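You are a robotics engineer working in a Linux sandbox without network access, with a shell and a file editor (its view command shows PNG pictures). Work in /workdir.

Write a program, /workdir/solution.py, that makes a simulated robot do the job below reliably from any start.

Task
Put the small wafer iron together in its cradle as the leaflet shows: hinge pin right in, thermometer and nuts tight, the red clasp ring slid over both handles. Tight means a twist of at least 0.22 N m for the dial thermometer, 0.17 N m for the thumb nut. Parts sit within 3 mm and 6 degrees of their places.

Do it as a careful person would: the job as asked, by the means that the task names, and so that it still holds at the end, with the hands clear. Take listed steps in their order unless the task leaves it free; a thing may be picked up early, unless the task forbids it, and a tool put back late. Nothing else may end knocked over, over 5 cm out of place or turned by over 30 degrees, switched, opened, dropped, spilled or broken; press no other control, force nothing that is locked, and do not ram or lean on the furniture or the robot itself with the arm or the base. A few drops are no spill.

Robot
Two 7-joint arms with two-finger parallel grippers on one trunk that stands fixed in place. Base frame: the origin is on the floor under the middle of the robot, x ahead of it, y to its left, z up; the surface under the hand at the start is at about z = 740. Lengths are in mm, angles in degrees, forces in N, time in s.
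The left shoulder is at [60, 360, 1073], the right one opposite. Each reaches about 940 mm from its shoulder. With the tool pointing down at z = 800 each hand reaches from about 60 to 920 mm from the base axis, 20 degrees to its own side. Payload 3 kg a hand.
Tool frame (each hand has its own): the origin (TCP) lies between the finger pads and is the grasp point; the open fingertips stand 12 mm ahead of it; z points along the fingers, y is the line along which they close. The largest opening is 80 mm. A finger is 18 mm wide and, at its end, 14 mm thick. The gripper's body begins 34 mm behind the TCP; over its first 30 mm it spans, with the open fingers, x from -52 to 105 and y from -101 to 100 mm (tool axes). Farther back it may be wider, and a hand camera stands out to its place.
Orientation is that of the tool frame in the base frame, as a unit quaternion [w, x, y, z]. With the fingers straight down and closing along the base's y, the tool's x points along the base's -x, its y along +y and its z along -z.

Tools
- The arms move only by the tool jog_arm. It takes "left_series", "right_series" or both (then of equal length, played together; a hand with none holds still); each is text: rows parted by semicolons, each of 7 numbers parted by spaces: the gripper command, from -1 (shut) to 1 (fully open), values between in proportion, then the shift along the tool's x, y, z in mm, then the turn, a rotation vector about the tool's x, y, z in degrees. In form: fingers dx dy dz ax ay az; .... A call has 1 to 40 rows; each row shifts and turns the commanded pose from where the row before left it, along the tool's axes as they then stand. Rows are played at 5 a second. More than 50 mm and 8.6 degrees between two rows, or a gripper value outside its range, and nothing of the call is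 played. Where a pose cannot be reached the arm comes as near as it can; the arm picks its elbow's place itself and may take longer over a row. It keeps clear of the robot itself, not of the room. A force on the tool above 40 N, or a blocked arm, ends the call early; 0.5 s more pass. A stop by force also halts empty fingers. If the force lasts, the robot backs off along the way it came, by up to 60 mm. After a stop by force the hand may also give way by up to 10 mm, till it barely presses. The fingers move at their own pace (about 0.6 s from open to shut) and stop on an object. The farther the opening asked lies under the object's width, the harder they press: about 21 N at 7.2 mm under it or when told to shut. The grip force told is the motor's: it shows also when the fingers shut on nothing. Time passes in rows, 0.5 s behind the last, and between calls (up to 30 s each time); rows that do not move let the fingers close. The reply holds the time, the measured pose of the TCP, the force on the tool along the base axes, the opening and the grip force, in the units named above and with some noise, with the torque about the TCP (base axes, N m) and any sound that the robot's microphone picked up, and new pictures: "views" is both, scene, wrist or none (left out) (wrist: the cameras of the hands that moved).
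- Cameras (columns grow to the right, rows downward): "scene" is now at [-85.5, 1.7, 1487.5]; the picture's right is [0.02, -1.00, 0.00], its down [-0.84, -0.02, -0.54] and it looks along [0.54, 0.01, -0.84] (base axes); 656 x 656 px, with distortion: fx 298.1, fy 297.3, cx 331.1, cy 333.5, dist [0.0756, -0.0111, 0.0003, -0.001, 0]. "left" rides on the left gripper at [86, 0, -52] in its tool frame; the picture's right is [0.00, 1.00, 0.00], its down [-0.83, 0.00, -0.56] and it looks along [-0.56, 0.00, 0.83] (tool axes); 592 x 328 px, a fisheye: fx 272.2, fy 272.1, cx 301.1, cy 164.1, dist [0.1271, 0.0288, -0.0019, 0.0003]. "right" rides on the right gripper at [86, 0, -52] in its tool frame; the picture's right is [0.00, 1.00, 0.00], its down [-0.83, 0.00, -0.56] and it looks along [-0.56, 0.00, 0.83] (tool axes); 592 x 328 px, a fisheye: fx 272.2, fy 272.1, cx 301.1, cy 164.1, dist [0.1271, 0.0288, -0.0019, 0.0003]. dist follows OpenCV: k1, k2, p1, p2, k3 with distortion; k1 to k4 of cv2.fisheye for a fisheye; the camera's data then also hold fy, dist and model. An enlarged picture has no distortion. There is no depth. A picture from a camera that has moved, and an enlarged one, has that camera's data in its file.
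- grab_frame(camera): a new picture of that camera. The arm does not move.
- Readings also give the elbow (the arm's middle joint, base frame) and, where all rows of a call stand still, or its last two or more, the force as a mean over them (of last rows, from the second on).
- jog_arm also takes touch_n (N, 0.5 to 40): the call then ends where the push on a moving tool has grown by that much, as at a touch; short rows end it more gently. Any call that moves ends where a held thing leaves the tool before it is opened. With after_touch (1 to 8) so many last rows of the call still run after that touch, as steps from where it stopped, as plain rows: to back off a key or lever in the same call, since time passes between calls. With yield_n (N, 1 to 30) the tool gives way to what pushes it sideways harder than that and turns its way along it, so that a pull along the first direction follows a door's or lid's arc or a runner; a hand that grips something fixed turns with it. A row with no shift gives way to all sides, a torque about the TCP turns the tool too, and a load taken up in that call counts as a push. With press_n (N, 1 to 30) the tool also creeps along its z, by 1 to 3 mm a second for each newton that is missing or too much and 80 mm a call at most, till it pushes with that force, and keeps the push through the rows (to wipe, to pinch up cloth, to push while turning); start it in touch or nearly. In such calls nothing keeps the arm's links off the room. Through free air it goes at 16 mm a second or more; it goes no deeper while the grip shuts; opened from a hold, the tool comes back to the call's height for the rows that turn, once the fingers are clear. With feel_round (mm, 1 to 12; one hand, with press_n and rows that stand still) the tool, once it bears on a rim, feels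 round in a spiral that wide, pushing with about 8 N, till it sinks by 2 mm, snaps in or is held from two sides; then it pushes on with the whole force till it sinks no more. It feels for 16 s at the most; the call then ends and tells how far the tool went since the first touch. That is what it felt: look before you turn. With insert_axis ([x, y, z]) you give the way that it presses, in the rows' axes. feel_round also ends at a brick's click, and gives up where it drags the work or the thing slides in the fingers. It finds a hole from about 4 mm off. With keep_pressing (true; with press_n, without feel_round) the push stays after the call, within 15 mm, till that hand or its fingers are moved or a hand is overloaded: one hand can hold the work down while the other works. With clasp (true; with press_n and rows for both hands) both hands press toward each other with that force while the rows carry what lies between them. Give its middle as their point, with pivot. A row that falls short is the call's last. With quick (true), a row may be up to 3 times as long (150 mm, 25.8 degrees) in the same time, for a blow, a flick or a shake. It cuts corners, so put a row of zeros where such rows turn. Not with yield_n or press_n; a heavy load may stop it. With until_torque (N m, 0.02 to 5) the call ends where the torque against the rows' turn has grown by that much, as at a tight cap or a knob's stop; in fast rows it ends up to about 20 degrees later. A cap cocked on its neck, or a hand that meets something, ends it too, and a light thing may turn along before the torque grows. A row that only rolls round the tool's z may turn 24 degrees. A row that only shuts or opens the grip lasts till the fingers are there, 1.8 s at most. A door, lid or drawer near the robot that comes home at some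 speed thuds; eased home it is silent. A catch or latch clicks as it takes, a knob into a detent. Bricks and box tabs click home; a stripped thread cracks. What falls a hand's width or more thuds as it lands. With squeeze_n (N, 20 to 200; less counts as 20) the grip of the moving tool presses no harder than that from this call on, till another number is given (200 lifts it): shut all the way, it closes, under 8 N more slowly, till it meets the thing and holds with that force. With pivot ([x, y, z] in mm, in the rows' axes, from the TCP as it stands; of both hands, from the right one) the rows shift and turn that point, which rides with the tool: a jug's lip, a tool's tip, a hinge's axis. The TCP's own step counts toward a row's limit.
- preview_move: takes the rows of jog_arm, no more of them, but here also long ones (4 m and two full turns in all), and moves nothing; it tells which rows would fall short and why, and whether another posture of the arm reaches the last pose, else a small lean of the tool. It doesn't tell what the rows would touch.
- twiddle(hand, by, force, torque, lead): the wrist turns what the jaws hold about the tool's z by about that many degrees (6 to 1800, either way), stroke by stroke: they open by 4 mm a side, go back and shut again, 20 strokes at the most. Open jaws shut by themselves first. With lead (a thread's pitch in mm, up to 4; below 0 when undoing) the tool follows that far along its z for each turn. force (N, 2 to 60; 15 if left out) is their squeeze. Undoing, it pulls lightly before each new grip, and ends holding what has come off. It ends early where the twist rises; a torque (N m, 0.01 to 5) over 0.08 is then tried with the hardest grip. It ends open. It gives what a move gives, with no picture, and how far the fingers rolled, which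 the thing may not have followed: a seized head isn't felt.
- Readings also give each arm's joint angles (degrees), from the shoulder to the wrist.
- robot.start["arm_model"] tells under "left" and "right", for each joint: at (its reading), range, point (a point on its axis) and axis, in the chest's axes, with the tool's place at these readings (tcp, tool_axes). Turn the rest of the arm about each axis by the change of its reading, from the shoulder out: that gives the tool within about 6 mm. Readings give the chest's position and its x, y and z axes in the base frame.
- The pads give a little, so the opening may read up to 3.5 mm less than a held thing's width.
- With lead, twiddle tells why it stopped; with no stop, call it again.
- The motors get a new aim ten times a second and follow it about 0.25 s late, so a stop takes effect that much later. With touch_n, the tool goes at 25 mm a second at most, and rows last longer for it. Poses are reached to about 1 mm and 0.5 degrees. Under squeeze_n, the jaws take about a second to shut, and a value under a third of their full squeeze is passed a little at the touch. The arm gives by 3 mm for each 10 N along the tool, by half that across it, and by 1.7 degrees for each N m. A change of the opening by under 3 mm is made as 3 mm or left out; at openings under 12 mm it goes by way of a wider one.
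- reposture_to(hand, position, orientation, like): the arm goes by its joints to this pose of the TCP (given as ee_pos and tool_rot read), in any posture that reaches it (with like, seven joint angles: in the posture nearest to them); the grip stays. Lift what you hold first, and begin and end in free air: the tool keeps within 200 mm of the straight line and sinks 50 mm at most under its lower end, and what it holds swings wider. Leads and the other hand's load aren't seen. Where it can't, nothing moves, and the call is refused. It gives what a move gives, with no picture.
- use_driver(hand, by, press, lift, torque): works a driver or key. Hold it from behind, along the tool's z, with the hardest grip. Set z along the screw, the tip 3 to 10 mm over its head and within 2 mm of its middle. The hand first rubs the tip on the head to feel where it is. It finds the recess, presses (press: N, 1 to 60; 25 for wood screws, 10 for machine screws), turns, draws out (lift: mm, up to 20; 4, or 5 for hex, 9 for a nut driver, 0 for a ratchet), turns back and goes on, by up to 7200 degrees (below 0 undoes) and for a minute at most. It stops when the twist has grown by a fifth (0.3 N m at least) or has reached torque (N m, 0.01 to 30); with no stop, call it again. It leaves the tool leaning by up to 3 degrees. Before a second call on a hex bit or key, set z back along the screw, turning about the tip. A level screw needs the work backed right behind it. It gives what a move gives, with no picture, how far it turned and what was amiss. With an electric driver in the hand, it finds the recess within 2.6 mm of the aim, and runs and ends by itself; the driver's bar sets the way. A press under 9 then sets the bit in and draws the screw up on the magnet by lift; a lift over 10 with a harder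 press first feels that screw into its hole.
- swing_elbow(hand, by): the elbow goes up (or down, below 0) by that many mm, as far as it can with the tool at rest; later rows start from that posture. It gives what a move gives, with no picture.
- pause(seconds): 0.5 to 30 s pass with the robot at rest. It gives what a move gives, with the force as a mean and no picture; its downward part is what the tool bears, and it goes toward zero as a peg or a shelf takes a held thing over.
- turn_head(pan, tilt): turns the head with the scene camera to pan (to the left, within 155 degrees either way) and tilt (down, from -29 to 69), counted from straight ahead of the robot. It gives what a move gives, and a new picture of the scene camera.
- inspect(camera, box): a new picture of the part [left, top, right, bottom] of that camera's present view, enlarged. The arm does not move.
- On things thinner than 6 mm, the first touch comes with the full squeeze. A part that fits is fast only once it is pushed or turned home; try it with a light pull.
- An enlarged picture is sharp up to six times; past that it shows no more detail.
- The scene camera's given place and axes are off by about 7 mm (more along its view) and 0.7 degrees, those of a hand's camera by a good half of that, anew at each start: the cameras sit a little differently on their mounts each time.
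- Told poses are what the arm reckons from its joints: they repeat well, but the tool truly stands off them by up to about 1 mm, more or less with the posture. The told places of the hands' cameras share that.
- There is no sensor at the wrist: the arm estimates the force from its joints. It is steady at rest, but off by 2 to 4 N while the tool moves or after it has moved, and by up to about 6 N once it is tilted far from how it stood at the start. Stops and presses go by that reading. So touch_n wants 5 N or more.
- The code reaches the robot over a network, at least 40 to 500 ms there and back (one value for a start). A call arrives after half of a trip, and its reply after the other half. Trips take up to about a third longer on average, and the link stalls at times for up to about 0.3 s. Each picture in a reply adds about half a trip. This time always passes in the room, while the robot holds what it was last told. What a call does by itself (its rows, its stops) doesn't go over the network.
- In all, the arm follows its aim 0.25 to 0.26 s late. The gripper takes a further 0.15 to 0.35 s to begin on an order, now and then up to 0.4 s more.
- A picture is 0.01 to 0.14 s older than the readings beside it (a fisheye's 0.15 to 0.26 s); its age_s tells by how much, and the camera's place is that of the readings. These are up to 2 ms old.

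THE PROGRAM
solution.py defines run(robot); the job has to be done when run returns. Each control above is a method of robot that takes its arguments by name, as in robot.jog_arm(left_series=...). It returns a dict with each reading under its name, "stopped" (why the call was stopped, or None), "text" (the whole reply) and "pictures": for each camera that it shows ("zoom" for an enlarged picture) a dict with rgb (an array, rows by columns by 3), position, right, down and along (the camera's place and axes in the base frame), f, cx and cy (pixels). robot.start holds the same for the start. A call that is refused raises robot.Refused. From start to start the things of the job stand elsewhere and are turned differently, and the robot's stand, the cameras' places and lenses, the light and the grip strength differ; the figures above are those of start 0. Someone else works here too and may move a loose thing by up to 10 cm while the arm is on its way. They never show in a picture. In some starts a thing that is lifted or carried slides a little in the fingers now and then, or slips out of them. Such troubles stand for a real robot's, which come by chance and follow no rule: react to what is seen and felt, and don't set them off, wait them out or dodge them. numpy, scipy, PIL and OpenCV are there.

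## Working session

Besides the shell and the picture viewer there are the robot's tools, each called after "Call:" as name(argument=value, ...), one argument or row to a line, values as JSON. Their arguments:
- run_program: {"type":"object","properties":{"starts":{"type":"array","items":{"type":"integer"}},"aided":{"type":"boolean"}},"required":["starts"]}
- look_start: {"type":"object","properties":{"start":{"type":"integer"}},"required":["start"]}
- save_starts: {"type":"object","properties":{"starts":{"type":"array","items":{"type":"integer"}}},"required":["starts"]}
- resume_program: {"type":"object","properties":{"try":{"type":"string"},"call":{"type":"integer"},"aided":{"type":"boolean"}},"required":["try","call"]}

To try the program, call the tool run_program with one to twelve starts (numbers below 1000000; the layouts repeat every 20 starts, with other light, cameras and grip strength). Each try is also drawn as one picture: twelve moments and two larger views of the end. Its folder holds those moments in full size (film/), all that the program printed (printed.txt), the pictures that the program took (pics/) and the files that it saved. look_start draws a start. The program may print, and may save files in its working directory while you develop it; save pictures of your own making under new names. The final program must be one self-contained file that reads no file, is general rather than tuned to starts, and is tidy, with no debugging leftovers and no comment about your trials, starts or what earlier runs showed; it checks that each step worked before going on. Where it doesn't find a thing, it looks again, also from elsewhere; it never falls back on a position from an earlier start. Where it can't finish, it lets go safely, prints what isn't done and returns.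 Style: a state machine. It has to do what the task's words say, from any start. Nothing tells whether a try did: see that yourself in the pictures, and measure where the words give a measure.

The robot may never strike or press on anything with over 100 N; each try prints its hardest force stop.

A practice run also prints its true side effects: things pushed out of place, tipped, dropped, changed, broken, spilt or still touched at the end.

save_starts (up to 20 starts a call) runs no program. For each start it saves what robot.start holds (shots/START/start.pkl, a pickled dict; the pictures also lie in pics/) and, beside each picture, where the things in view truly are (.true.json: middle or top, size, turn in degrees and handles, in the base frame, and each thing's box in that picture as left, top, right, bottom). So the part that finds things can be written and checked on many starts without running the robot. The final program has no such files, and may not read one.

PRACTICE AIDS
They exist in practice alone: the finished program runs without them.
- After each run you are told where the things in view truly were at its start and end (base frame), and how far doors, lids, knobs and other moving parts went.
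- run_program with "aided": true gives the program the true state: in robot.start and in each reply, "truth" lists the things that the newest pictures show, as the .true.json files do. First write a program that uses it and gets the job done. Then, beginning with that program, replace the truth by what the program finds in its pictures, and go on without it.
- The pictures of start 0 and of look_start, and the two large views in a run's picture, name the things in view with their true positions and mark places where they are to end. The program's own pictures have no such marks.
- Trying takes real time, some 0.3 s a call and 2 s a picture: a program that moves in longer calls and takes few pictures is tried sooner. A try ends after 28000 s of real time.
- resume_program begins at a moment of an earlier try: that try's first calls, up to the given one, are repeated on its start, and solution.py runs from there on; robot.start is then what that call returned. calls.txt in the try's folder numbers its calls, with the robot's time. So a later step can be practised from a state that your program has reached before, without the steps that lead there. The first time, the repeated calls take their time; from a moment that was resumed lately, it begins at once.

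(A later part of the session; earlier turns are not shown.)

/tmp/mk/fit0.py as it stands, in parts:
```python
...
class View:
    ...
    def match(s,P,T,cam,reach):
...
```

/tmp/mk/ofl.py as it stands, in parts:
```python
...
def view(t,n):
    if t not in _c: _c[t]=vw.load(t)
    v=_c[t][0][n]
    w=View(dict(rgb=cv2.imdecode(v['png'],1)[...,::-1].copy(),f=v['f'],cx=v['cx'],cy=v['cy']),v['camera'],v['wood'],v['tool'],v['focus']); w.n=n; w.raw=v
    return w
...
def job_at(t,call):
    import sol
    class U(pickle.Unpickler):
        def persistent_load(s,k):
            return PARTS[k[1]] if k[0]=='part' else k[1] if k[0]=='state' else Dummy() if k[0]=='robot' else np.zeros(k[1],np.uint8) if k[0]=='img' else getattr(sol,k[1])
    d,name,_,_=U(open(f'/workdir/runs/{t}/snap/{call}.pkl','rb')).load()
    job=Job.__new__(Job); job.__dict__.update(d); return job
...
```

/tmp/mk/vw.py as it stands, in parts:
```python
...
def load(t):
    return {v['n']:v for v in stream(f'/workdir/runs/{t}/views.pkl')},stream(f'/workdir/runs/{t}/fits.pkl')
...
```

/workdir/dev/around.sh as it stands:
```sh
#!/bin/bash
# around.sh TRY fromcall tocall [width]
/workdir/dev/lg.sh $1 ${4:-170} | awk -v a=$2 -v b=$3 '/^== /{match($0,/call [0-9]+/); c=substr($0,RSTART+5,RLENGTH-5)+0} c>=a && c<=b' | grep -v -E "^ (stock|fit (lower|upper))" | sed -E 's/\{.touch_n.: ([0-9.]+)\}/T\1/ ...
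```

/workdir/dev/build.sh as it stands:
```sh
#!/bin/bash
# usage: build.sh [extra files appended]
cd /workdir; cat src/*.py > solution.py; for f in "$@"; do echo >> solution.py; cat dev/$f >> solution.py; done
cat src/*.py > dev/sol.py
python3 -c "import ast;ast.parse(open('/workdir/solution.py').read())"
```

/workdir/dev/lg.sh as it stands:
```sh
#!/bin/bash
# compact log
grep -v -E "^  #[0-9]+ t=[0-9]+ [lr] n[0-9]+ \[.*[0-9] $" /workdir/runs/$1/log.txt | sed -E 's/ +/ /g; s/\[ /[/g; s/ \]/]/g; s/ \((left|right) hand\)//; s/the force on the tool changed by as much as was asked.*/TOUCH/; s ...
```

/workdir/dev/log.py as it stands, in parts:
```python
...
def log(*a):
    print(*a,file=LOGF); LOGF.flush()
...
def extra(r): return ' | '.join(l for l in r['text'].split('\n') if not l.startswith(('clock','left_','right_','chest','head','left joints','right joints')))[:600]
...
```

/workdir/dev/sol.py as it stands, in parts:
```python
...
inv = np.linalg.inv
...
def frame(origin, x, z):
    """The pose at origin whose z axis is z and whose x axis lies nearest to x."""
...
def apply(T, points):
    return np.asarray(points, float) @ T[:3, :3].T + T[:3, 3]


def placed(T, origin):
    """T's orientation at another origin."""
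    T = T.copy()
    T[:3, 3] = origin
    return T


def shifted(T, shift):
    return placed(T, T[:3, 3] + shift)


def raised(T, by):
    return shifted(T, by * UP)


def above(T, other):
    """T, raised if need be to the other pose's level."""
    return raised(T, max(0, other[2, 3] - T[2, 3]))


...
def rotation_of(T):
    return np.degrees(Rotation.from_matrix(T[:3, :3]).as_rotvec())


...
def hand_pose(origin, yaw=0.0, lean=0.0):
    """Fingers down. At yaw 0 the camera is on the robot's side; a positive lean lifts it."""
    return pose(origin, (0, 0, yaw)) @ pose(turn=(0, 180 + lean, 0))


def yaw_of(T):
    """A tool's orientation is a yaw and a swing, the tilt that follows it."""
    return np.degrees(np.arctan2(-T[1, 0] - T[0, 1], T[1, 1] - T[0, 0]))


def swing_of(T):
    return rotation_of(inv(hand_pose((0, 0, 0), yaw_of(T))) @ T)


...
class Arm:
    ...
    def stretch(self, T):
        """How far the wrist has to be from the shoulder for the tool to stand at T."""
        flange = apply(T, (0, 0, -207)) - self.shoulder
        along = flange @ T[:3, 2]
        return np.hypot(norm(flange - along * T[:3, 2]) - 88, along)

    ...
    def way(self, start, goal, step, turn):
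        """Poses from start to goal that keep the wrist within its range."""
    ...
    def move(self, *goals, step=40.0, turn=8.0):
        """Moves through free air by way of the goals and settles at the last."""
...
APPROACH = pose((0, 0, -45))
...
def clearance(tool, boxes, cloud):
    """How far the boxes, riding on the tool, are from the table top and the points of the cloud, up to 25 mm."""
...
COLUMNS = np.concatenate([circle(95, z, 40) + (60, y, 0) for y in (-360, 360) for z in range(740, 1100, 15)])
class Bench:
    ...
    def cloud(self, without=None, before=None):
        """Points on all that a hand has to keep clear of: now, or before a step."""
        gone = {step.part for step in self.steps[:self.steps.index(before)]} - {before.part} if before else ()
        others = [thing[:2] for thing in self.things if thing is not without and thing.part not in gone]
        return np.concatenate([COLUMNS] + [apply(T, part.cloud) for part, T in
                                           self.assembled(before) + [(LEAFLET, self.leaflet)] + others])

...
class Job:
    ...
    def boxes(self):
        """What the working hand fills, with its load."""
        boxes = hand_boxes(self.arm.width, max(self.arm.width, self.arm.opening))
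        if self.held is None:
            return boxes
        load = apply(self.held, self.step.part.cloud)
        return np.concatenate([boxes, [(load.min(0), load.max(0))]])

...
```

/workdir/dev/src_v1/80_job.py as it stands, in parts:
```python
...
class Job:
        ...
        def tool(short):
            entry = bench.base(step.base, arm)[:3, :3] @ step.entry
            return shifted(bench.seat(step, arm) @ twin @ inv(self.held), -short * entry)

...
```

```bash
cd /workdir/dev; cat > c15.py <<'E'
from ofl import *
v=view('032_start93',52); print(repr(v.tool.round(4).tolist()))
j=job_at('032_start93',156); a=j.arms[0]; print(a.tcp.round(3), a.stretch(a.tcp), apply(a.tcp,(0,0,-207)), yaw_of(a.tcp), swing_of(a.tcp))
j=job_at('032_start91',350); a=j.arms[1]; p=j.plan; print(repr(a.tcp.round(4).tolist())); print(repr(p.take.round(4).tolist()), p.price, yaw_of(p.take), swing_of(p.take), a.stretch(p.take@APPROACH), j.spot)
j=job_at('032_start91',355); a=j.arms[1]; print(a.stretch(a.tcp), clearance(a.tcp,j.boxes(),j.bench.cloud()), clearance(a.tcp,j.boxes(),COLUMNS))
E
python3 c15.py; grep -n "plan clasp" ../runs/032_start91/log.txt | tail -20 | cut -c1-200; cat resume.sh; cat h1.py
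```

```text
[[-0.8638, -0.0885, 0.496, 385.1], [-0.0783, 0.9961, 0.0415, -368.1], [-0.4978, -0.003, -0.8673, 807.1], [0.0, 0.0, 0.0, 1.0]]
[[  -0.86   -0.09    0.5   385.1 ]
 [  -0.08    1.      0.04 -368.  ]
 [  -0.5    -0.01   -0.87  899.8 ]
 [   0.      0.      0.      1.  ]] 681.4914582644443 [ 282.16 -376.19 1079.2 ] 5.102776873266624 [  0.29 -29.92  -0.  ]
[[-0.8659, -0.5003, -0.0024, 459.9], [-0.5003, 0.8659, 0.0014, -427.2], [0.0014, 0.0024, -1.0, 841.1], [0.0, 0.0, 0.0, 1.0]]
[[0.6929, -0.1995, 0.6929, 447.0094], [-0.141, -0.9799, -0.141, -425.5222], [0.7071, -0.0, -0.7071, 757.7918], [0.0, 0.0, 0.0, 1.0]] 9.953281552285766 168.4938088455974 [ 0. 45.  0.] 250.33357283230123 None
201.71141270752048 0.0 0.0
493:    plan clasp ring 0.0s right 6.0 open 37.6 take [ 456. -427.  758.] yaw -12 sw [ -0. -15.] put [545. -16. 758.] yaw 90 sw [ -0. -15.]
494:    plan clasp ring 0.2s right 8.7 open 37.6 take [545.  -3. 758.] yaw 90 sw [-0. 45.] put [ 740. -279.  789.] yaw 90 sw [ -0. -45.]
495:    plan clasp ring 0.0s None
496:    plan clasp ring 0.0s right 8.7 open 37.6 take [ 446. -425.  759.] yaw 168 sw [ 0. 45.] put [535. -14. 769.] yaw 0 sw [ -0. -34.]
497:    plan clasp ring 0.5s right 4.9 open 37.6 take [539. -14. 761.] yaw 0 sw [ -0. -15.] put [ 740. -274.  785.] yaw 90 sw [ -0. -15.]
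498:    plan clasp ring 0.0s None
499:    plan clasp ring 0.0s None
500:    plan clasp ring 0.0s None
501:    plan clasp ring 0.0s None
502:    plan clasp ring 0.0s right 8.0 open 37.6 take [ 446. -425.  759.] yaw 168 sw [ 0. 45.] put [545. -24. 769.] yaw 90 sw [ -0. -34.]
503:    plan clasp ring 0.5s right 4.2 open 37.6 take [545. -20. 761.] yaw 90 sw [ -0. -15.] put [ 740. -274.  785.] yaw 90 sw [ -0. -15.]
504:    plan clasp ring 0.0s None
505:    plan clasp ring 0.0s right 8.0 open 37.6 take [ 452. -427.  761.] yaw -12 sw [ -0. -30.] put [545.  -1. 763.] yaw 90 sw [-0. 49.]
506:    plan clasp ring 0.5s right 4.2 open 37.6 take [545. -20. 761.] yaw 90 sw [ -0. -15.] put [ 740. -274.  785.] yaw 90 sw [ -0. -15.]
507:    plan clasp ring 0.0s None
508:    plan clasp ring 0.0s None
509:    plan clasp ring 0.0s None
510:    plan clasp ring 0.0s None
511:    plan clasp ring 0.0s None
512:    plan clasp ring 0.0s None
#!/bin/bash
# usage: resume.sh TRY CALL [extra dev files]
cd /workdir; t=$1; c=$2; shift; shift
python3 -c "
import zlib,base64
open('dev/_resume.py','w').write('RESUME=%r\n'%base64.b64encode(zlib.compress(open('runs/$t/snap/$c.pkl','rb').read())).decode())"
dev/build.sh log.py _resume.py "$@"
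def HOOK(job,state):
    arm,step,bench=job.arm,job.step,job.bench
    def short(): return job.way_to_go(arm.tcp@job.held)[0]-step.thread
    def down(force):
        arm.feel(shifted(arm.aim,(short()+step.thread+10)*bench.entry(step)),force)
    def A(): down(20)
    def C():
        base=arm.aim
        P=[base@pose((r*np.cos(a),r*np.sin(a),0),(0,0,0 if step.part.round else 0.5*r*np.sin(a*0.4))) for k in range(24) for a in [k*np.pi/3] for r in [0.6+k/24*1.0]]
        arm.play(P+[base],press_n=6)
        down(7)
    def B():
        arm.play([arm.aim]*5,press_n=12,feel_round=2); down(7)
    offs=[(1.5,0,0),(0,1.5,0),(-2,0,0),(0,-2.2,0)] if step.part.round else [(1,0,0),(0,1,0),(-1.3,0,0.5),(0,-1.3,-0.5),(0,0,1.5)]
    for order in ((A,C,B),(C,A,B)):
        for off in offs:
            job.carry()
            T=nudged(arm.aim,np.array([off[0],off[1],0,0,0,off[2]]))
            arm.move(raised(T,2),T); 
            t0=job.robot.last['clock']
            down(7); res=[f'first {short():.1f} lat {np.round((job.short_of_seat(0)-arm.tcp)[:2,3],1)}']
            for s in order:
                if short()<3.5: break
                s(); res.append(f'{s.__name__} {short():.1f} lat {np.round((job.short_of_seat(0)-arm.tcp)[:2,3],1)} t{job.robot.last["clock"]-t0:.0f}')
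            print(off,' | '.join(res),flush=True); log('RES',off,' | '.join(res))
            arm.rest(); arm.move(raised(arm.aim,step.run_up-short()),step=4)
    return None
```

```bash
cd /workdir/dev; cat > h2.py <<'E'
def HOOK(job,state):
    for arm in job.arms:
        arm.opening=80.0; arm.move(arm.home)
    def pv(arm,*goals,step=120,turn=24):
        poses=[]
        for a,b in zip((arm.aim,)+goals,goals): poses+=arm.way(a,b,step,turn)
        steps=[inv(a)@b for a,b in zip([arm.aim]+poses,poses)]
        rows='; '.join(' '.join(f'{v:.4f}' for v in (1,*S[:3,3],*rotation_of(S))) for S in steps)
        try:
            r=job.robot.preview_move(**{arm.side+'_series':rows})
            print(len(poses),'rows',{k:v for k,v in r.items() if k not in('text','pictures') and not k.startswith(('left','right','chest','head'))}, '|', extra(r))
        except job.robot.Refused as e: print('refused',e)
    def fix(M):
        M=np.array(M); return frame(M[:3,3],M[:3,0],M[:3,2])
    L,R=job.arms
    T=fix([[-0.8638, -0.0885, 0.496, 385.1], [-0.0783, 0.9961, 0.0415, -368.1], [-0.4978, -0.003, -0.8673, 807.1], [0.0, 0.0, 0.0, 1.0]])
    A=hand_pose((467,-326,900),60)
    pv(L,A,placed(A,(467,-326,807)),T)
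    L.move(A,placed(A,(467,-326,807)),T); print(L.joints)
    up=raised(T,93)
    pv(L,up,L.home)
    pv(L,up,L.home,step=40,turn=8)
    pv(L,up,L.home,step=2000,turn=400)
    for pull in (70,140):
        pv(L,up,shifted(up,(pull,0,0)),shifted(L.home,(pull,0,0)),L.home)
    pv(L,up,placed(L.home,up[:3,3]),L.home)
    L.move(up,shifted(up,(140,0,0)),shifted(L.home,(140,0,0)),L.home)
    S=fix([[-0.8659, -0.5003, -0.0024, 459.9], [-0.5003, 0.8659, 0.0014, -427.2], [0.0014, 0.0024, -1.0, 841.1], [0.0, 0.0, 0.0, 1.0]])
    K=raised(fix([[0.6929, -0.1995, 0.6929, 447.0094], [-0.141, -0.9799, -0.141, -425.5222], [0.7071, -0.0, -0.7071, 757.7918], [0.0, 0.0, 0.0, 1.0]]),10)
    R.move(raised(S,80),S); print(R.joints)
    P=K@APPROACH
    pv(R,above(P,S),P,K)
    pv(R,above(P,S),P,K,step=40,turn=8)
    pv(R,placed(P,S[:3,3]),above(P,S),P,K)
    for pull in (70,140):
        pv(R,shifted(S,(pull,0,0)),shifted(above(P,S),(pull,0,0)),above(P,S),P,K)
        pv(R,shifted(S,(pull,0,0)),shifted(placed(P,S[:3,3]),(pull,0,0)),shifted(above(P,S),(pull,0,0)),above(P,S),P,K)
    t=job.robot.last['clock']; print(job.robot.pause(seconds=0.5)['clock'],t)
    return None
E
cd ..; dev/build.sh log.py h2.py
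```

```text
(no output)
```

Call:
run_program(
  starts=[91],
  aided=true,
)

```text
start 91: the program ran to its end; ended at 21 s after 11 calls; force stops 0; side effects: none; picture: runs/033_start91/film.png
truly, at the start (base frame, mm): upper baking plate middle [524.0, -24.0, 766.0], turned 99.0 degrees; hinge pin middle [561.0, -317.0, 756.0], turned -92.0 degrees; heat cover middle [851.0, 227.0, 751.0], turned 51.0 degrees; handle grip middle [693.0, -384.0, 747.0], turned 93.0 degrees; clasp ring middle [458.0, -428.0, 747.0], turned 167.0 degrees; heat spacer middle [805.0, -155.0, 745.0], turned 174.0 degrees; heat spacer middle [792.0, -238.0, 745.0], turned 108.0 degrees; dial thermometer middle [765.0, -409.0, 752.0], turned 151.0 degrees; thumb nut middle [606.0, -420.0, 754.0], turned 35.0 degrees; thumb nut middle [556.0, -492.0, 752.0], turned 94.0 degrees; iron parts board middle [562.0, -382.0, 746.0], turned -92.0 degrees; small iron lower half middle [742.0, -105.0, 779.0], turned -90.0 degrees
truly, at the end (base frame, mm): upper baking plate middle [524.0, -24.0, 766.0], turned 99.0 degrees; hinge pin middle [561.0, -317.0, 756.0], turned -92.0 degrees; heat cover middle [851.0, 227.0, 751.0], turned 51.0 degrees; handle grip middle [693.0, -384.0, 747.0], turned 93.0 degrees; clasp ring middle [458.0, -428.0, 747.0], turned 167.0 degrees; heat spacer middle [805.0, -155.0, 745.0], turned 174.0 degrees; heat spacer middle [792.0, -238.0, 745.0], turned 108.0 degrees; dial thermometer middle [765.0, -409.0, 752.0], turned 151.0 degrees; thumb nut middle [606.0, -420.0, 754.0], turned 35.0 degrees; thumb nut middle [556.0, -492.0, 752.0], turned 94.0 degrees; iron parts board middle [562.0, -382.0, 746.0], turned -92.0 degrees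; take-home box left lid wing middle [548.0, -818.0, 741.0], turned to 0.0 degrees (shut 90.0, open 0.0); small iron lower half middle [742.0, -105.0, 779.0], turned -90.0 degrees; take-home box lid flap middle [652.0, -722.0, 741.0], turned to 0.0 degrees (shut 90.0, open 0.0)
truly, parts that move: take-home box left lid wing turns from 90 (shut) to 0 (open) degrees: 0 at the start, 0 to 0 on the way, 0 at the end; take-home box lid flap turns from 90 (shut) to 0 (open) degrees: 0 at the start, 0 to 0 on the way, 0 at the end
24.0, -24.0, 766.0], 'size': [368.0, 143.0, 51.0], 'yaw': 99.0, 'tilt': 0, 'foot_top_z': [740.0, 791.0]}, {'name': 'hinge pin', 'centre': [561.0, -317.0, 756.0], 'size': [15.0, 15.0, 70.0], 'yaw': -92.0, 'tilt': 90, 'foot_top_z': [748.0, 763.0]}, {'name': 'heat cover', 'centre': [851.0, 227.0, 751.0], 'size': [135.0, 135.0, 22.0], 'yaw': 51.0, 'tilt': 0, 'foot_top_z': [740.0, 762.0]}, {'name': 'handle grip', 'centre': [693.0, -384.0, 747.0], 'size': [108.0, 30.0, 14.0], 'yaw': 93.0, 'tilt': 0, 'foot_top_z': [740.0, 754.0]}, {'name': 'clasp ring', 'centre': [458.0, -428.0, 747.0], 'size': [14.0, 24.0, 27.0], 'yaw': 167.0, 'tilt': 90, 'foot_top_z': [740.0, 754.0]}, {'name': 'heat spacer', 'centre': [805.0, -155.0, 745.0], 'size': [16.0, 16.0, 10.0], 'yaw': 174.0, 'tilt': 0, 'foot_top_z': [740.0, 750.0]}, {'name': 'heat spacer', 'centre': [792.0, -238.0, 745.0], 'size': [16.0, 16.0, 10.0], 'yaw': 108.0, 'tilt': 0, 'foot_top_z': [740.0, 750.0]}, {'name': 'dial thermometer', 'centre': [765.0, -409.0, 752.0], 'size': [43.0, 43.0, 24.0], 'yaw': 151.0, 'tilt': 0, 'foot_top_z': [740.0, 764.0]}, {'name': 'thumb nut', 'centre': [606.0, -420.0, 754.0], 'size': [22.0, 22.0, 12.0], 'yaw': 35.0, 'tilt': 0, 'foot_top_z': [748.0, 760.0]}, {'name': 'thumb nut', 'centre':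 [556.0, -492.0, 752.0], 'size': [22.0, 22.0, 12.0], 'yaw': 94.0, 'tilt': 39, 'foot_top_z': [740.0, 764.0]}, {'name': 'iron parts board', 'centre': [562.0, -382.0, 746.0], 'size': [210.0, 150.0, 13.0], 'yaw': -92.0, 'tilt': 0, 'foot_top_z': [740.0, 753.0]}, {'name': 'take-home box left lid wing', 'centre': [548.0, -818.0, 741.0], 'handles': [[538.0, -808.0, 741.0]], 'moves': 'turns', 'axis': [0.0, 1.0, 0.0], 'pivot': [565.0, -820.0, 741.0], 'now': 0.0, 'shut_open': [90.0, 0.0]}, {'name': 'take-home box lid flap', 'centre': [652.0, -722.0, 741.0], 'handles': [[652.0, -712.0, 741.0]], 'moves': 'turns', 'axis': [1.0, 0.0, 0.0], 'pivot': [652.0, -739.0, 741.0], 'now': 0.0, 'shut_open': [90.0, 0.0]}]} | every row is in reach
Traceback (most recent call last):
  File "solution.py", line 1883, in run
    if HOOK: state=HOOK(job,state)
                   ~~~~^^^^^^^^^^^
  File "solution.py", line 1914, in HOOK
    L.move(up,shifted(up,(140,0,0)),shifted(L.home,(140,0,0)),L.home)
    ~~~~~~^^^^^^^^^^^^^^^^^^^^^^^^^^^^^^^^^^^^^^^^^^^^^^^^^^^^^^^^^^^
  File "solution.py", line 808, in move
    raise Blocked(self, goals[-1], stopped or 'it fell short')
<run_path>.Blocked: the left arm did not get through: out of reach
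```

```bash
cd /workdir; sed -E "s/'truth': \[.*\]\}\]?\} \|/|/" runs/033_start91/printed.txt | cut -c1-700 | head -20; sed -E 's/ +/ /g' runs/033_start91/log.txt | cut -c1-330 | head; cat runs/033_start91/calls.txt
```

```text
13 rows {'stopped': None, 'every row is in reach': '', | every row is in reach
[80.0, 65.1, -15.5, 60.2, -19.4, 50.9, 90.9]
11 rows {'stopped': None, 'every row is in reach': '', | every row is in reach
31 rows {'stopped': None, 'every row is in reach': '', | every row is in reach
2 rows {'stopped': None, 'every row is in reach': '', | every row is in reach
13 rows {'stopped': None, 'every row is in reach': '', | every row is in reach
15 rows {'stopped': None, | left hand would fall short: row 3 (row 3: the arm is stretched; short by 34.0 mm and 0.0 degrees; another posture of the arm reaches the last pose)
13 rows {'stopped': None, 'every row is in reach': '', | every row is in reach
Traceback (most recent call last):
  File "solution.py", line 1883, in run
    if HOOK: state=HOOK(job,state)
                   ~~~~^^^^^^^^^^^
  File "solution.py", line 1914, in HOOK
    L.move(up,shifted(up,(140,0,0)),shifted(L.home,(140,0,0)),L.home)
    ~~~~~~^^^^^^^^^^^^^^^^^^^^^^^^^^^^^^^^^^^^^^^^^^^^^^^^^^^^^^^^^^^
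  File "solution.py", line 808, in move
    raise Blocked(self, goals[-1], stopped or 'it fell short')
<run_path>.Blocked: the left arm did not get through: out of reach

 #1 t=4 l n18 [ 298.8 701.5 1049.6] err [-1.2 1.5 -0.4] [ 0. -0.1 -0. ] F [ 0.7 -0.3 0.3] J [-12 -28 -41 144 -21 60 -38] w 80.1 0.0 
 #2 t=8 r n12 [ 299.2 -700.9 1049.9] err [-0.8 -0.9 -0.1] [0. 0. 0.] F [-1.2 0.7 -0.9] J [-19 -26 -34 144 -16 59 -42] w 80.1 0.1 
 #4 t=17 l n40 [ 383.8 -368.8 807.9] err [-1.3 -0.7 0.8] [-0.1 0.3 -0.2] F [0.6 1.3 1.2] J [ 80 65 -16 60 -19 51 91] w 80.1 0.1 
 #11 t=21 l n40 [ 492.4 -367. 900.5] err [ 192.4 -1067. -149.5] [ 0.9 -29.7 5. ] F [ 1.6 -0.5 1.2] J [ 67 76 -10 27 -20 68 77] w 80.1 0.1 left hand out of reach, approached as far as the arm can: row 7 (row 7: the arm is stretched; short by 34.0 mm and 0.0 degrees)
Traceback (most recent call last):
 File "solution.py", line 1883, in run
 if HOOK: state=HOOK(job,state)
 ~~~~^^^^^^^^^^^
 File "solution.py", line 1914, in HOOK
 L.move(up,shifted(up,(140,0,0)),shifted(L.home,(140,0,0)),L.home)
1 4.3 s jog_arm
2 7.5 s jog_arm
3 7.8 s preview_move
4 16.7 s jog_arm
5 17.0 s preview_move
6 17.3 s preview_move
7 17.6 s preview_move
8 17.9 s preview_move
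9 18.2 s preview_move
10 18.5 s preview_move
11 21.2 s jog_arm
```

```bash
cd /workdir; grep -E "^  #[0-9]+ t=[0-9]+ r |reposture" runs/032_start93/log.txt | sed -E 's/ +/ /g; s/err .* J/J/' | cut -c1-160 | tail -4; python3 - <<'E'
import re,glob,numpy as np
# postures at home, and extreme joints over all runs
H={'l':[],'r':[]}; X=[]
for f in sorted(glob.glob('/workdir/runs/03[12]_*/log.txt')):
    for l in open(f):
        m=re.match(r'  #(\d+) t=\d+ ([lr]) n\d+ (\{.*\} )?\[([^]]*)\].* J \[([^]]*)\]',l)
        if m:
            p=np.array(m[4].split(),float); J=np.array(m[5].split(),int)
            if abs(p[0]-300)<8 and abs(abs(p[1])-700)<8: H[m[2]].append(J)
            X.append((f.split('/')[-2],m[1],m[2],p,J))
for k in H:
    h=np.array(H[k]); print(k,len(h)); print(np.percentile(h,[0,10,50,90,100],axis=0).round())
J=np.array([x[4] for x in X]); print(np.percentile(J,[0,0.5,5,50,95,99.5,100],axis=0).round())
print('cross'); 
c=sorted(X,key=lambda x:x[3][1]*(1 if x[2]=='l' else -1))
seen=set()
for x in c[:400]:
    if (x[0],x[2]) not in seen: seen.add((x[0],x[2])); print(*x)
import pickle
print(pickle.load(open('/workdir/shots/0/start.pkl','rb'))['arm_model'])
E
python3 dev/vw.py -h >/dev/null 2>&1; ls runs/032_start93/film | tail -5
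```

```text
 #114 t=231 r n1 [573.9 -14.9 764.6] J [ 17 42 17 109 -21 32 -43] w 48.6 0.1 
 #115 t=232 r n6 [573.6 -15.1 809.5] J [ 15 36 19 111 -19 36 -44] w 48.6 0.1 
 #116 t=238 r n23 [ 299.7 -700.4 1047.4] J [-38 -22 -16 145 -7 57 -49] w 48.6 0.0 
 #118 t=240 r n2 [ 300. -700.5 1050.3] J [-38 -22 -16 144 -7 58 -48] w 48.6 0.1 
l 174
[[-158.  -37.  -54.  140.  -54.   57.  -81.]
 [ -86.  -31.  -46.  143.  -25.   57.  -65.]
 [ -34.  -24.  -20.  144.   -9.   58.  -47.]
 [  -6.  -22.   30.  145.   12.   62.  -34.]
 [   4.   63.  116.  145.   32.   84.  -12.]]
r 176
[[-157.  -81. -137.  138.  -65.   57.  -88.]
 [ -57.  -30.  -42.  143.  -22.   57.  -56.]
 [ -27.  -25.  -27.  144.  -13.   58.  -45.]
 [ -11.  -22.    2.  145.    1.   62.  -37.]
 [  80.   62.  116.  145.   41.  100.   -4.]]
[[-158.  -90. -146.   48. -163.  -22. -193.]
 [-128.  -79. -128.   57.  -66.   -3. -160.]
 [ -77.  -35.  -26.   70.  -47.   16. -104.]
 [  -3.   37.   24.  113.  -15.   43.  -26.]
 [  42.   59.   66.  155.   54.   62.   58.]
 [ 132.   68.  136.  171.   88.   82.   88.]
 [ 164.   82.  146.  174.  127.  112.  117.]]
cross
032_start93 152 l [ 385.1 -368.1  807.1] [ 79  65 -14  60 -21  51  92]
031_start84 43 r [327.3 346.9 792.1] [  58   60   17   68  -18   54 -112]
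031_start85 52 r [ 404.1  305.5 1003.7] [56 42 10 67 -7 71 72]
032_start90 166 l [ 518.6 -301.1  804.1] [ 55  65   8  60 -46  52  95]
032_start92 72 l [ 326.8 -295.5  807.3] [ 42  53  32  86 -34  50  89]
032_start98 56 r [469.4 276.8 813.2] [  37   62   31   68  -32   58 -109]
031_start82 280 l [ 459.3 -270.4  842.4] [ 41  54  24  74 -24  57   5]
031_start80 51 r [ 323.   268.6 1003.3] [53 28 17 91 -9 62 77]
032_start97 54 r [413.  256.6 810.4] [  36   54   32   85  -33   51 -104]
031_start57 58 r [412.7 256.2 765.8] [  36   58   30   83  -35   48 -103]
031_start88 152 l [ 485.4 -239.1  808.4] [-84 -82 107  73  77  76 -79]
032_start96 36 r [ 401.8  236.6 1003.6] [ 43  30  22  89 -12  64  75]
032_start96 69 l [ 516.8 -231.1  864.8] [ 39  51  18  74 -16  58  69]
032_start98 272 l [ 511.  -229.4  842.7] [ 30  56  32  75 -31  58   6]
031_start85 98 l [ 454.5 -217.1  763.4] [ 39  54  19  87 -14  43  90]
032_start99 117 r [550.8 214.5 888.1] [44 50  8 70 -7 61 64]
032_start97 291 l [ 474.6 -206.1  841.6] [ 24  51  38  88 -36  54  11]
031_start89 247 l [ 517.8 -205.8  842.2] [ 34  50  23  81 -22  53   2]
031_start57 283 l [ 474.2 -204.7  842.6] [ 26  49  34  89 -33  52  10]
031_start81 112 r [587.1 194.8 887.7] [48 52 -2 66  2 62 58]
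031_start84 143 l [ 536.  -191.9  851.6] [ 20  56  40  79 -38  59  78]
031_start88 21 r [523.3 190.3 913.2] [46 40  5 84 -4 57 93]
032_start95 65 l [ 432.7 -186.8  787.6] [ 32  47  27  98 -29  42  75]
031_start89 21 r [619.5 183.2 913.5] [41 54  6 58 -5 67 65]
031_start80 80 l [ 392.5 -181.2  795.5] [ 33  42  27 106 -29  39  76]
031_start83 67 l [ 394.6 -181.   787.7] [ 29  45  30 105 -35  40  80]
032_start87 75 l [ 556.1 -176.2  864.8] [ 38  47  13  80 -12  54  65]
031_start70 98 l [ 467.7 -171.5  762. ] [ 25  53  31  95 -38  42  79]
031_start81 194 l [ 596.8 -170.3  845.7] [ 29  56  24  70 -23  59 -34]
032_start99 195 l [ 601.3 -170.   848. ] [ 32  55  19  69 -18  58 -35]
032_start86 21 r [660.6 159.  867.1] [ 50  57 -11  64  -5  54  69]
031_start66 21 r [660.4 158.2 866.2] [ 48  57  -7  64 -10  54  72]
032_start94 81 r [627.9 153.9 887.7] [41 52  2 66 -2 62 58]
032_start93 21 r [669.9 133.4 913.2] [35 56  7 55 -6 69 62]
{'left': {'at': [4.71, -2.7, 7.05, 119.85, 0.26, 62.88, 11.63], 'range': [[-164.0, 164.0], [-99.0, 99.0], [-164.0, 164.0], [6.0, 174.0], [-164.0, 164.0], [-33.0, 179.0], [-209.0, 119.0]], 'point': [[60.0, 360.0, 0.0], [60.0, 360.0, 0.0], [45.1, 361.2, 315.6], [125.8, 344.4, 319.5], [497.3, 267.8, 217.6], [497.3, 267.8, 217.6], [583.4, 250.2, 110.5]], 'axis': [[0.0, 0.0, -1.0], [0.0821, 0.9966, 0.0], [0.047, -0.0039, -0.9989], [0.2036, 0.979, 0.0058], [-0.8716, 0.1786, 0.4566], [0.2016, 0.9795, 0.0018], [0.0004, -0.0019, 1.0]], 'slides': [False, False, False, False, False, False, False], 'tcp': [583.4, 250.4, 10.5], 'tool_axes': [[-1.0, 0.0, 0.0004], [0.0001, 1.0, 0.0019], [-0.0004, 0.0019, -1.0]]}, 'right': {'at': [4.8, 4.94, 4.82, 118.64, -0.48, 56.51, 9.76], 'range': [[-164.0, 164.0], [-99.0, 99.0], [-164.0, 164.0], [6.0, 174.0], [-164.0, 164.0], [-33.0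, 179.0], [-209.0, 119.0]], 'point': [[60.0, -360.0, 0.0], [60.0, -360.0, 0.0], [87.1, -357.7, 314.8], [168.2, -344.0, 307.7], [528.5, -282.0, 164.2], [528.5, -282.0, 164.2], [615.0, -266.9, 57.1]], 'axis': [[0.0, 0.0, 1.0], [-0.0836, 0.9965, 0.0], [0.0859, 0.0072, 0.9963], [-0.1667, 0.986, 0.0072], [0.8209, 0.1428, -0.5529], [-0.1712, 0.9852, 0.0003], [-0.0013, 0.0001, -1.0]], 'slides': [False, False, False, False, False, False, False], 'tcp': [614.9, -266.9, -42.9], 'tool_axes': [[-1.0, -0.0017, 0.0013], [-0.0017, 1.0, 0.0001], [-0.0013, 0.0001, -1.0]]}}
07_155s.png
08_190s.png
09_245s.png
10_347s.png
11_437s.png
```

```bash
cd /workdir; for r in runs/032_*; do echo "$(basename $r): $(awk '/^== /{s=$2" "$3} s=="check hinge" && /best hinge/{print} s=="push hinge" && /touch_n/{print} /^== (tighten|line_up|push clasp)/{print substr($2,1,2)}' $r/log.txt | sed -E 's/ +/ /g; s/.*best hinge pin \[([0-9]+)\] \[ ?([0-9.]+).*\] ([0-9.]+) of .*\[ ?([-0-9.]*) [^]]*\]$/v\1 x\2(\4)/; s/.*touch_n.: ([0-9]+)\} \[([^]]*)\].*/PUSH/' | tr '\n' ' ')"; done;  dev/around.sh 032_start95 315 330 200
```

```text
032_start86: PUSH v30 x737.7(1.) ti v49 x734.1(-0.6) ti v78 x733.2(1.) ti v86 x730.6(3.7) PUSH v88 x737.1(0.7) li pu v98 x736.(0.2) 
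032_start87: PUSH v35 x737.7(1.) ti v54 x736.8(0.1) ti v83 x736.5(0.6) ti v91 x734.8(2.7) PUSH v93 x737.4(1.2) li pu v109 x736.(-0.4) 
032_start90: PUSH v30 x687.8(0.7) ti v45 x684.9(1.4) PUSH v47 x687.7(1.) ti v79 x687.5(0.9) ti v87 x685.8(2.4) PUSH v89 x688.4(0.4) li pu pu v101 x686.1(-0.3) 
032_start91: PUSH v39 x736.6(0.3) ti v59 x735.9(0.4) ti v91 x735.(1.2) PUSH v93 x738.8(0.5) ti v101 x739.7(0.) li 
032_start92: PUSH v33 x537.4(1.1) ti v53 x536.5(0.3) ti v82 x534.7(1.2) ti v90 x534.(2.4) PUSH v92 x536.1(0.9) li pu v102 x536.6(0.) 
032_start93: PUSH v30 x687.2(1.1) ti v49 x683.9(1.) 
032_start94: PUSH v30 x637.7(1.4) ti v45 x634.1(1.5) PUSH v47 x636.4(0.9) ti v76 x636.4(1.3) PUSH v78 x636.4(1.2) ti v86 x636.6(0.8) li pu v96 x636.1(0.9) 
032_start95: PUSH v30 x637.6(0.1) ti v55 x634.(0.5) ti v84 x633.7(0.8) ti v92 x633.7(0.7) li pu v102 x633.7(0.8) 
032_start96: PUSH v33 x686.9(0.9) ti v48 x686.7(0.3) ti v77 x684.8(2.) PUSH v79 x687.4(0.7) ti v87 x687.9(1.2) PUSH v89 x687.4(0.7) li pu v99 x688.3(0.1) 
032_start97: PUSH v34 x586.3(0.6) ti v49 x586.(0.6) ti v84 x584.4(2.4) PUSH v86 x586.(0.4) ti v103 x586.5(1.1) li pu v113 x584.2(1.4) PUSH v115 x587.2(0.5) 
032_start98: PUSH v34 x637.5(0.7) ti v49 x636.4(0.9) ti v78 x635.3(2.4) PUSH v80 x637.3(0.8) ti v88 x638.4(-0.5) li pu v98 x636.3(-0.1) 
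032_start99: PUSH v34 x588.(0.2) ti v59 x585.8(0.1) ti v88 x585.(1.5) PUSH v90 x587.4(1.1) ti v103 x587.3(1.) li pu v113 x585.3(1.1) 
== push clasp ring @317
 #318 t=1122 r n32 T15 [642.6 -221.2 785.7] err [0.45 -6.15 0.4] [0.1 -0.1 -0.1] F [-0.7 -10.5 0.1] J [2 35 11 117 14 27 -92] w 23.4 30.3 
== check clasp ring @321
 track upper plate [101] [0.51 0.16 0.06] [-0.01 -0. -0.21] 0.7 0.5s
 best clasp ring [101] [641.8 -216.5 777.4] z [-0. -1. -0.02] 0.88 of [0.88 0.86 0.86] [-0. 0.2]
== choose clasp ring @322
== review hinge pin @322
== check hinge pin @323
 track lower half [102] [-0.68 0.69 0.09] [0. -0.01 0.24] 0.48 0.2s
 best hinge pin [102] [633.7 120.6 784.2] z [1. 0.01 -0.] 0.87 of [0.86 0.86 0.62] [0.8 0.6]
== choose hinge pin @325
== finish @325
```

```bash
cd /workdir; ls; ls src dev; wc -l src/*; cat dev/build.sh; cat src/50_arm.py
```

```text
dev
pics
runs
shots
solution.py
src
start0
dev:
_resume.py
around.sh
ba.py
build.sh
c1.py
c12.py
c13.py
c14.py
c15.py
c2.py
c3.py
c4.py
c5.py
c6.py
c7.py
c8.py
c9.py
cal.pkl
d1.py
dimfit.py
dm.py
e1.py
e2.py
e3.py
e4.py
e40.py
e41.py
e5.py
ed.py
explib.py
f1.py
f2.py
f3.py
fit0.py
g1.py
g2.py
g3.py
h1.py
h2.py
lg.sh
log.py
lower.pkl
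m10.py
m11.py
m12.py
m13.py
m5.py
m6.py
m7.py
m8.py
m9.py
mock.py
mont.py
off.py
ofl.py
p1.py
resume.sh
sol.py
src_v1
t1.py
t2.py
t3.py
t4.py
t5.py
t6.py
vw.py

src:
10_geometry.py
20_shapes.py
30_models.py
40_views.py
50_arm.py
60_plans.py
70_bench.py
80_job.py
  108 src/10_geometry.py
  116 src/20_shapes.py
  157 src/30_models.py
  273 src/40_views.py
  203 src/50_arm.py
  175 src/60_plans.py
  113 src/70_bench.py
  599 src/80_job.py
 1744 total
#!/bin/bash
# usage: build.sh [extra files appended]
cd /workdir; cat src/*.py > solution.py; for f in "$@"; do echo >> solution.py; cat dev/$f >> solution.py; done
cat src/*.py > dev/sol.py
python3 -c "import ast;ast.parse(open('/workdir/solution.py').read())"


# ---------------------------------------------------------------- arms and cameras

class Trouble(Exception):
    """The step in hand did not work out; the state machine decides what follows."""


class Blocked(Trouble):
    """An arm did not get to the pose that it was sent to."""

    def __init__(self, arm, goal, why):
        super().__init__(f'the {arm.side} arm did not get through: {why}')
        arm.mishaps.append(goal)


MOUNT = frame((86.4, 0, -52.1), (0, 1, 0), (-0.5622, 0, 0.827))


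def camera_pose(picture):
    return frame(picture['position'], picture['right'], picture['along'])


def enlarge(robot, name, lens, camera, point, span):
    """An enlarged picture about span mm wide around point."""
    x, y, depth = apply(inv(camera), point)
    ends = np.array([[x - span / 2, y], [x + span / 2, y]]) / max(depth, 20)
    radius = norm(ends, axis=1, keepdims=True) + 1e-9
    bent = np.arctan(radius) if lens.get('model') == 'fisheye' else radius
    k1, k2 = lens.get('dist', (0, 0))[:2]
    ends *= bent * (1 + k1 * bent ** 2 + k2 * bent ** 4) / radius
    (left, v0), (right, v1) = ends * lens['f'] + [lens['cx'], lens['cy']]
    rows, columns = lens['rgb'].shape[:2]
    left = int(np.clip(left, 0, columns - 40))
    right = int(np.clip(right, left + 40, columns))
    middle = int(np.clip((v0 + v1) / 2, 8, rows - 8))
    return robot.inspect(camera=name, box=[left, middle - 8, right, middle + 8])['pictures']['zoom']


class Head:
    """The scene camera, turned to the table."""

    def __init__(self, robot):
        self.robot = robot
        self.lens = robot.turn_head(pan=0, tilt=48)['pictures']['scene']
        self.correction, self.wood = np.eye(4), None

    def look(self, point, span):
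        picture = enlarge(self.robot, 'scene', self.lens, camera_pose(self.lens), point, span)
        if self.wood is None:
            self.wood = wood_tone(picture['rgb'])
        return View(picture, self.correction @ camera_pose(picture), self.wood)

    def align(self, seen, iron):
        """Learns how the camera sits from the lower half, which seemed to be at seen and is at iron."""
        self.wood = None
        view = self.look(apply(seen, (80, 0, 0)), 560)
        guess = shifted(view.camera, (iron - seen)[:3, 3])
        twist, _ = adjust(LOWER, [view], lambda x, _: inv(nudged(guess, x)) @ iron, [9, 9, 9, 0.7, 0.7, 0.7], 14)
        self.correction = nudged(guess, twist) @ inv(view.camera)


class Arm:
    """One arm with its gripper and camera. It keeps track of the commanded pose, from which rows count."""

    def __init__(self, robot, side):
        self.robot, self.side = robot, side
        self.sign = 1 if side == 'left' else -1
        self.shoulder = np.array([60.0, 360.0 * self.sign, 1073.0])
        self.lens = robot.start['pictures'][side]
        self.mount, self.focus, self.wood = MOUNT, 1.0, None
        self.home = hand_pose((300, 700 * self.sign, 1050))
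        self.mishaps = []   # tool poses at which something has gone wrong
        self.read(robot.start)
        self.aim, self.opening, self.easy = self.tcp, self.width, self.joints

    def read(self, reply):
        w, x, y, z = reply[self.side + '_tool_rot']
        self.tcp = pose(reply[self.side + '_ee_pos'], Rotation.from_quat([x, y, z, w]).as_rotvec(degrees=True))
        self.width, self.joints = reply[self.side + '_width'], list(reply[self.side + '_joint angles'])
        return reply

    def twist_at(self, T):
        """The yaw of T counted from the middle of the wrist's range, and that middle."""
        middle = bearing(T[:3, 3] - self.shoulder) - 45 * self.sign
        return wrap(yaw_of(T) - middle), middle

    def stretch(self, T):
        """How far the wrist has to be from the shoulder for the tool to stand at T."""
        flange = apply(T, (0, 0, -207)) - self.shoulder
        along = flange @ T[:3, 2]
        return np.hypot(norm(flange - along * T[:3, 2]) - 88, along)

    def reaches(self, T):
        return 195 < self.stretch(T) < 700 and abs(self.twist_at(T)[0]) < 148

    def mishaps_near(self, T):
        return sum(max(0, 1 - norm(rotation_of(inv(other) @ T)) / 40) for other in self.mishaps
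                   if norm((other - T)[:3, 3]) < 25)

    def unease(self, T):
        """What speaks against standing at T: a wrist near its end, a stretched arm, mishaps near it."""
        return abs(self.twist_at(T)[0]) / 100 + max(0, self.stretch(T) - 660) / 20 + 2.5 * self.mishaps_near(T)

    def wound_up(self):
        """The first and third joint can run toward their ends, against each other, as the upper arm passes upright."""
        return max(abs(self.joints[0]), abs(self.joints[2])) > 115

    def unwind(self):
        """Takes an easy posture again, with the tool at home."""
        x, y, z, w = Rotation.from_matrix(self.home[:3, :3]).as_quat().tolist()
        self.robot.reposture_to(hand=self.side, position=self.home[:3, 3].tolist(), orientation=[w, x, y, z],
                                like=self.easy)
        self.rest()

    def way(self, start, goal, step, turn):
        """Poses from start to goal that keep the wrist within its range."""
        yaws = [sum(self.twist_at(T)) for T in (start, goal)]
        swings = [swing_of(T) for T in (start, goal)]
        shift = goal[:3, 3] - start[:3, 3]
        degrees = np.hypot(yaws[1] - yaws[0], norm(swings[1] - swings[0])) * 1.1
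        count = int(np.ceil(max(norm(shift) / step, degrees / turn, 1)))
        return [hand_pose(start[:3, 3] + s * shift, yaws[0] + s * (yaws[1] - yaws[0]))
                @ pose(turn=swings[0] + s * (swings[1] - swings[0]))
                for s in np.arange(1, count + 1) / count]

    def play(self, poses, **options):
        """Runs through the poses. Gives why that was stopped, or None."""
        for first in range(0, len(poses), 40):
            part = poses[first:first + 40]
            steps = [inv(a) @ b for a, b in zip([self.aim] + part, part)]
            rows = '; '.join(' '.join(f'{v:.4f}' for v in (self.opening / 40 - 1, *S[:3, 3], *rotation_of(S)))
                             for S in steps)
            reply = self.read(self.robot.jog_arm(**{self.side + '_series': rows}, **options))
            stopped = reply['stopped'] or ('out of reach' if 'out of reach' in reply['text'] else None)
            self.aim = self.tcp if stopped or 'press_n' in options else part[-1]
            if stopped:
                return stopped
        return None

    def move(self, *goals, step=40.0, turn=8.0):
        """Moves through free air by way of the goals and settles at the last."""
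        poses = []
        for start, goal in zip((self.aim,) + goals, goals):
            poses += self.way(start, goal, step, turn)
        stopped = self.play(poses + poses[-1:])
        if not stopped and 2.5 < norm((self.tcp - self.aim)[:3, 3]) < 20:
            self.rest()
            stopped = self.play(self.way(self.aim, goals[-1], step, turn) + poses[-1:])
        self.aim = placed(self.aim, self.tcp[:3, 3])
        if stopped and 'left the tool' in stopped:
            raise Trouble('the part has slipped out of the fingers')
        if stopped or norm((self.tcp - goals[-1])[:3, 3]) > 8:
            raise Blocked(self, goals[-1], stopped or 'it fell short')

    def feel(self, goal, force, step=1.5):
        """Creeps toward goal until a touch. Gives how many mm were left to go."""
        along = unit(goal[:3, 3] - self.aim[:3, 3])
        stopped = self.play(self.way(self.aim, goal, step, 2.0), touch_n=force)
        left = (goal[:3, 3] - self.tcp[:3, 3]) @ along
        if stopped and 'line' in stopped:
            self.aim = shifted(goal, -left * along)
        elif not stopped and left > 1.2:
            self.play([shifted(goal, -left * along)])
        return left

    def settle(self, goal, along):
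        """Works off what friction leaves of the way to goal, across a direction."""
        for _ in range(5):
            miss = self.tcp[:3, 3] - goal[:3, 3]
            if norm(np.cross(miss, along)) < 0.35:
                break
            self.aim = shifted(goal, 0.7 * (miss - (miss @ along) * along))
            self.play([shifted(goal, -2 * along), goal, goal])
        self.aim = goal

    def rest(self):
        """Waits a moment and goes on from where the tool then is."""
        self.read(self.robot.pause(seconds=0.5))
        self.aim = self.tcp

    def set_opening(self, width):
        self.opening = float(np.clip(width, 0, 80))
        self.play([self.aim])

    def screw(self, turns, torque):
        """Screws down what is between the fingers. Gives the turns rolled and why that ended early, or None."""
        reply = self.read(self.robot.twiddle(hand=self.side, by=min(round(360 * turns), 1800), lead=1.0, torque=torque))
        self.aim, self.opening = self.tcp, self.width
        return abs(reply['fingers rolled']) / 360, reply['stopped']

    def look(self, point, span):
        picture = enlarge(self.robot, self.side, self.lens, self.tcp @ self.mount, point, span)
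        tool = placed(camera_pose(picture) @ inv(MOUNT), self.tcp[:3, 3])
        if self.wood is None:
            self.wood = wood_tone(picture['rgb'])
        return View(picture, tool @ self.mount, self.wood, tool, self.focus)


def viewpoint(point, distance, yaw=0.0, slant=30.0, lean=0.0):
    """The tool pose from which the hand camera sees point at a distance, slant degrees off the tool's axis."""
    sight = MOUNT[:3, 3] + distance * np.array([-np.sin(np.radians(slant)), 0, np.cos(np.radians(slant))])
    return hand_pose(point, yaw, lean) @ pose(-sight)
```

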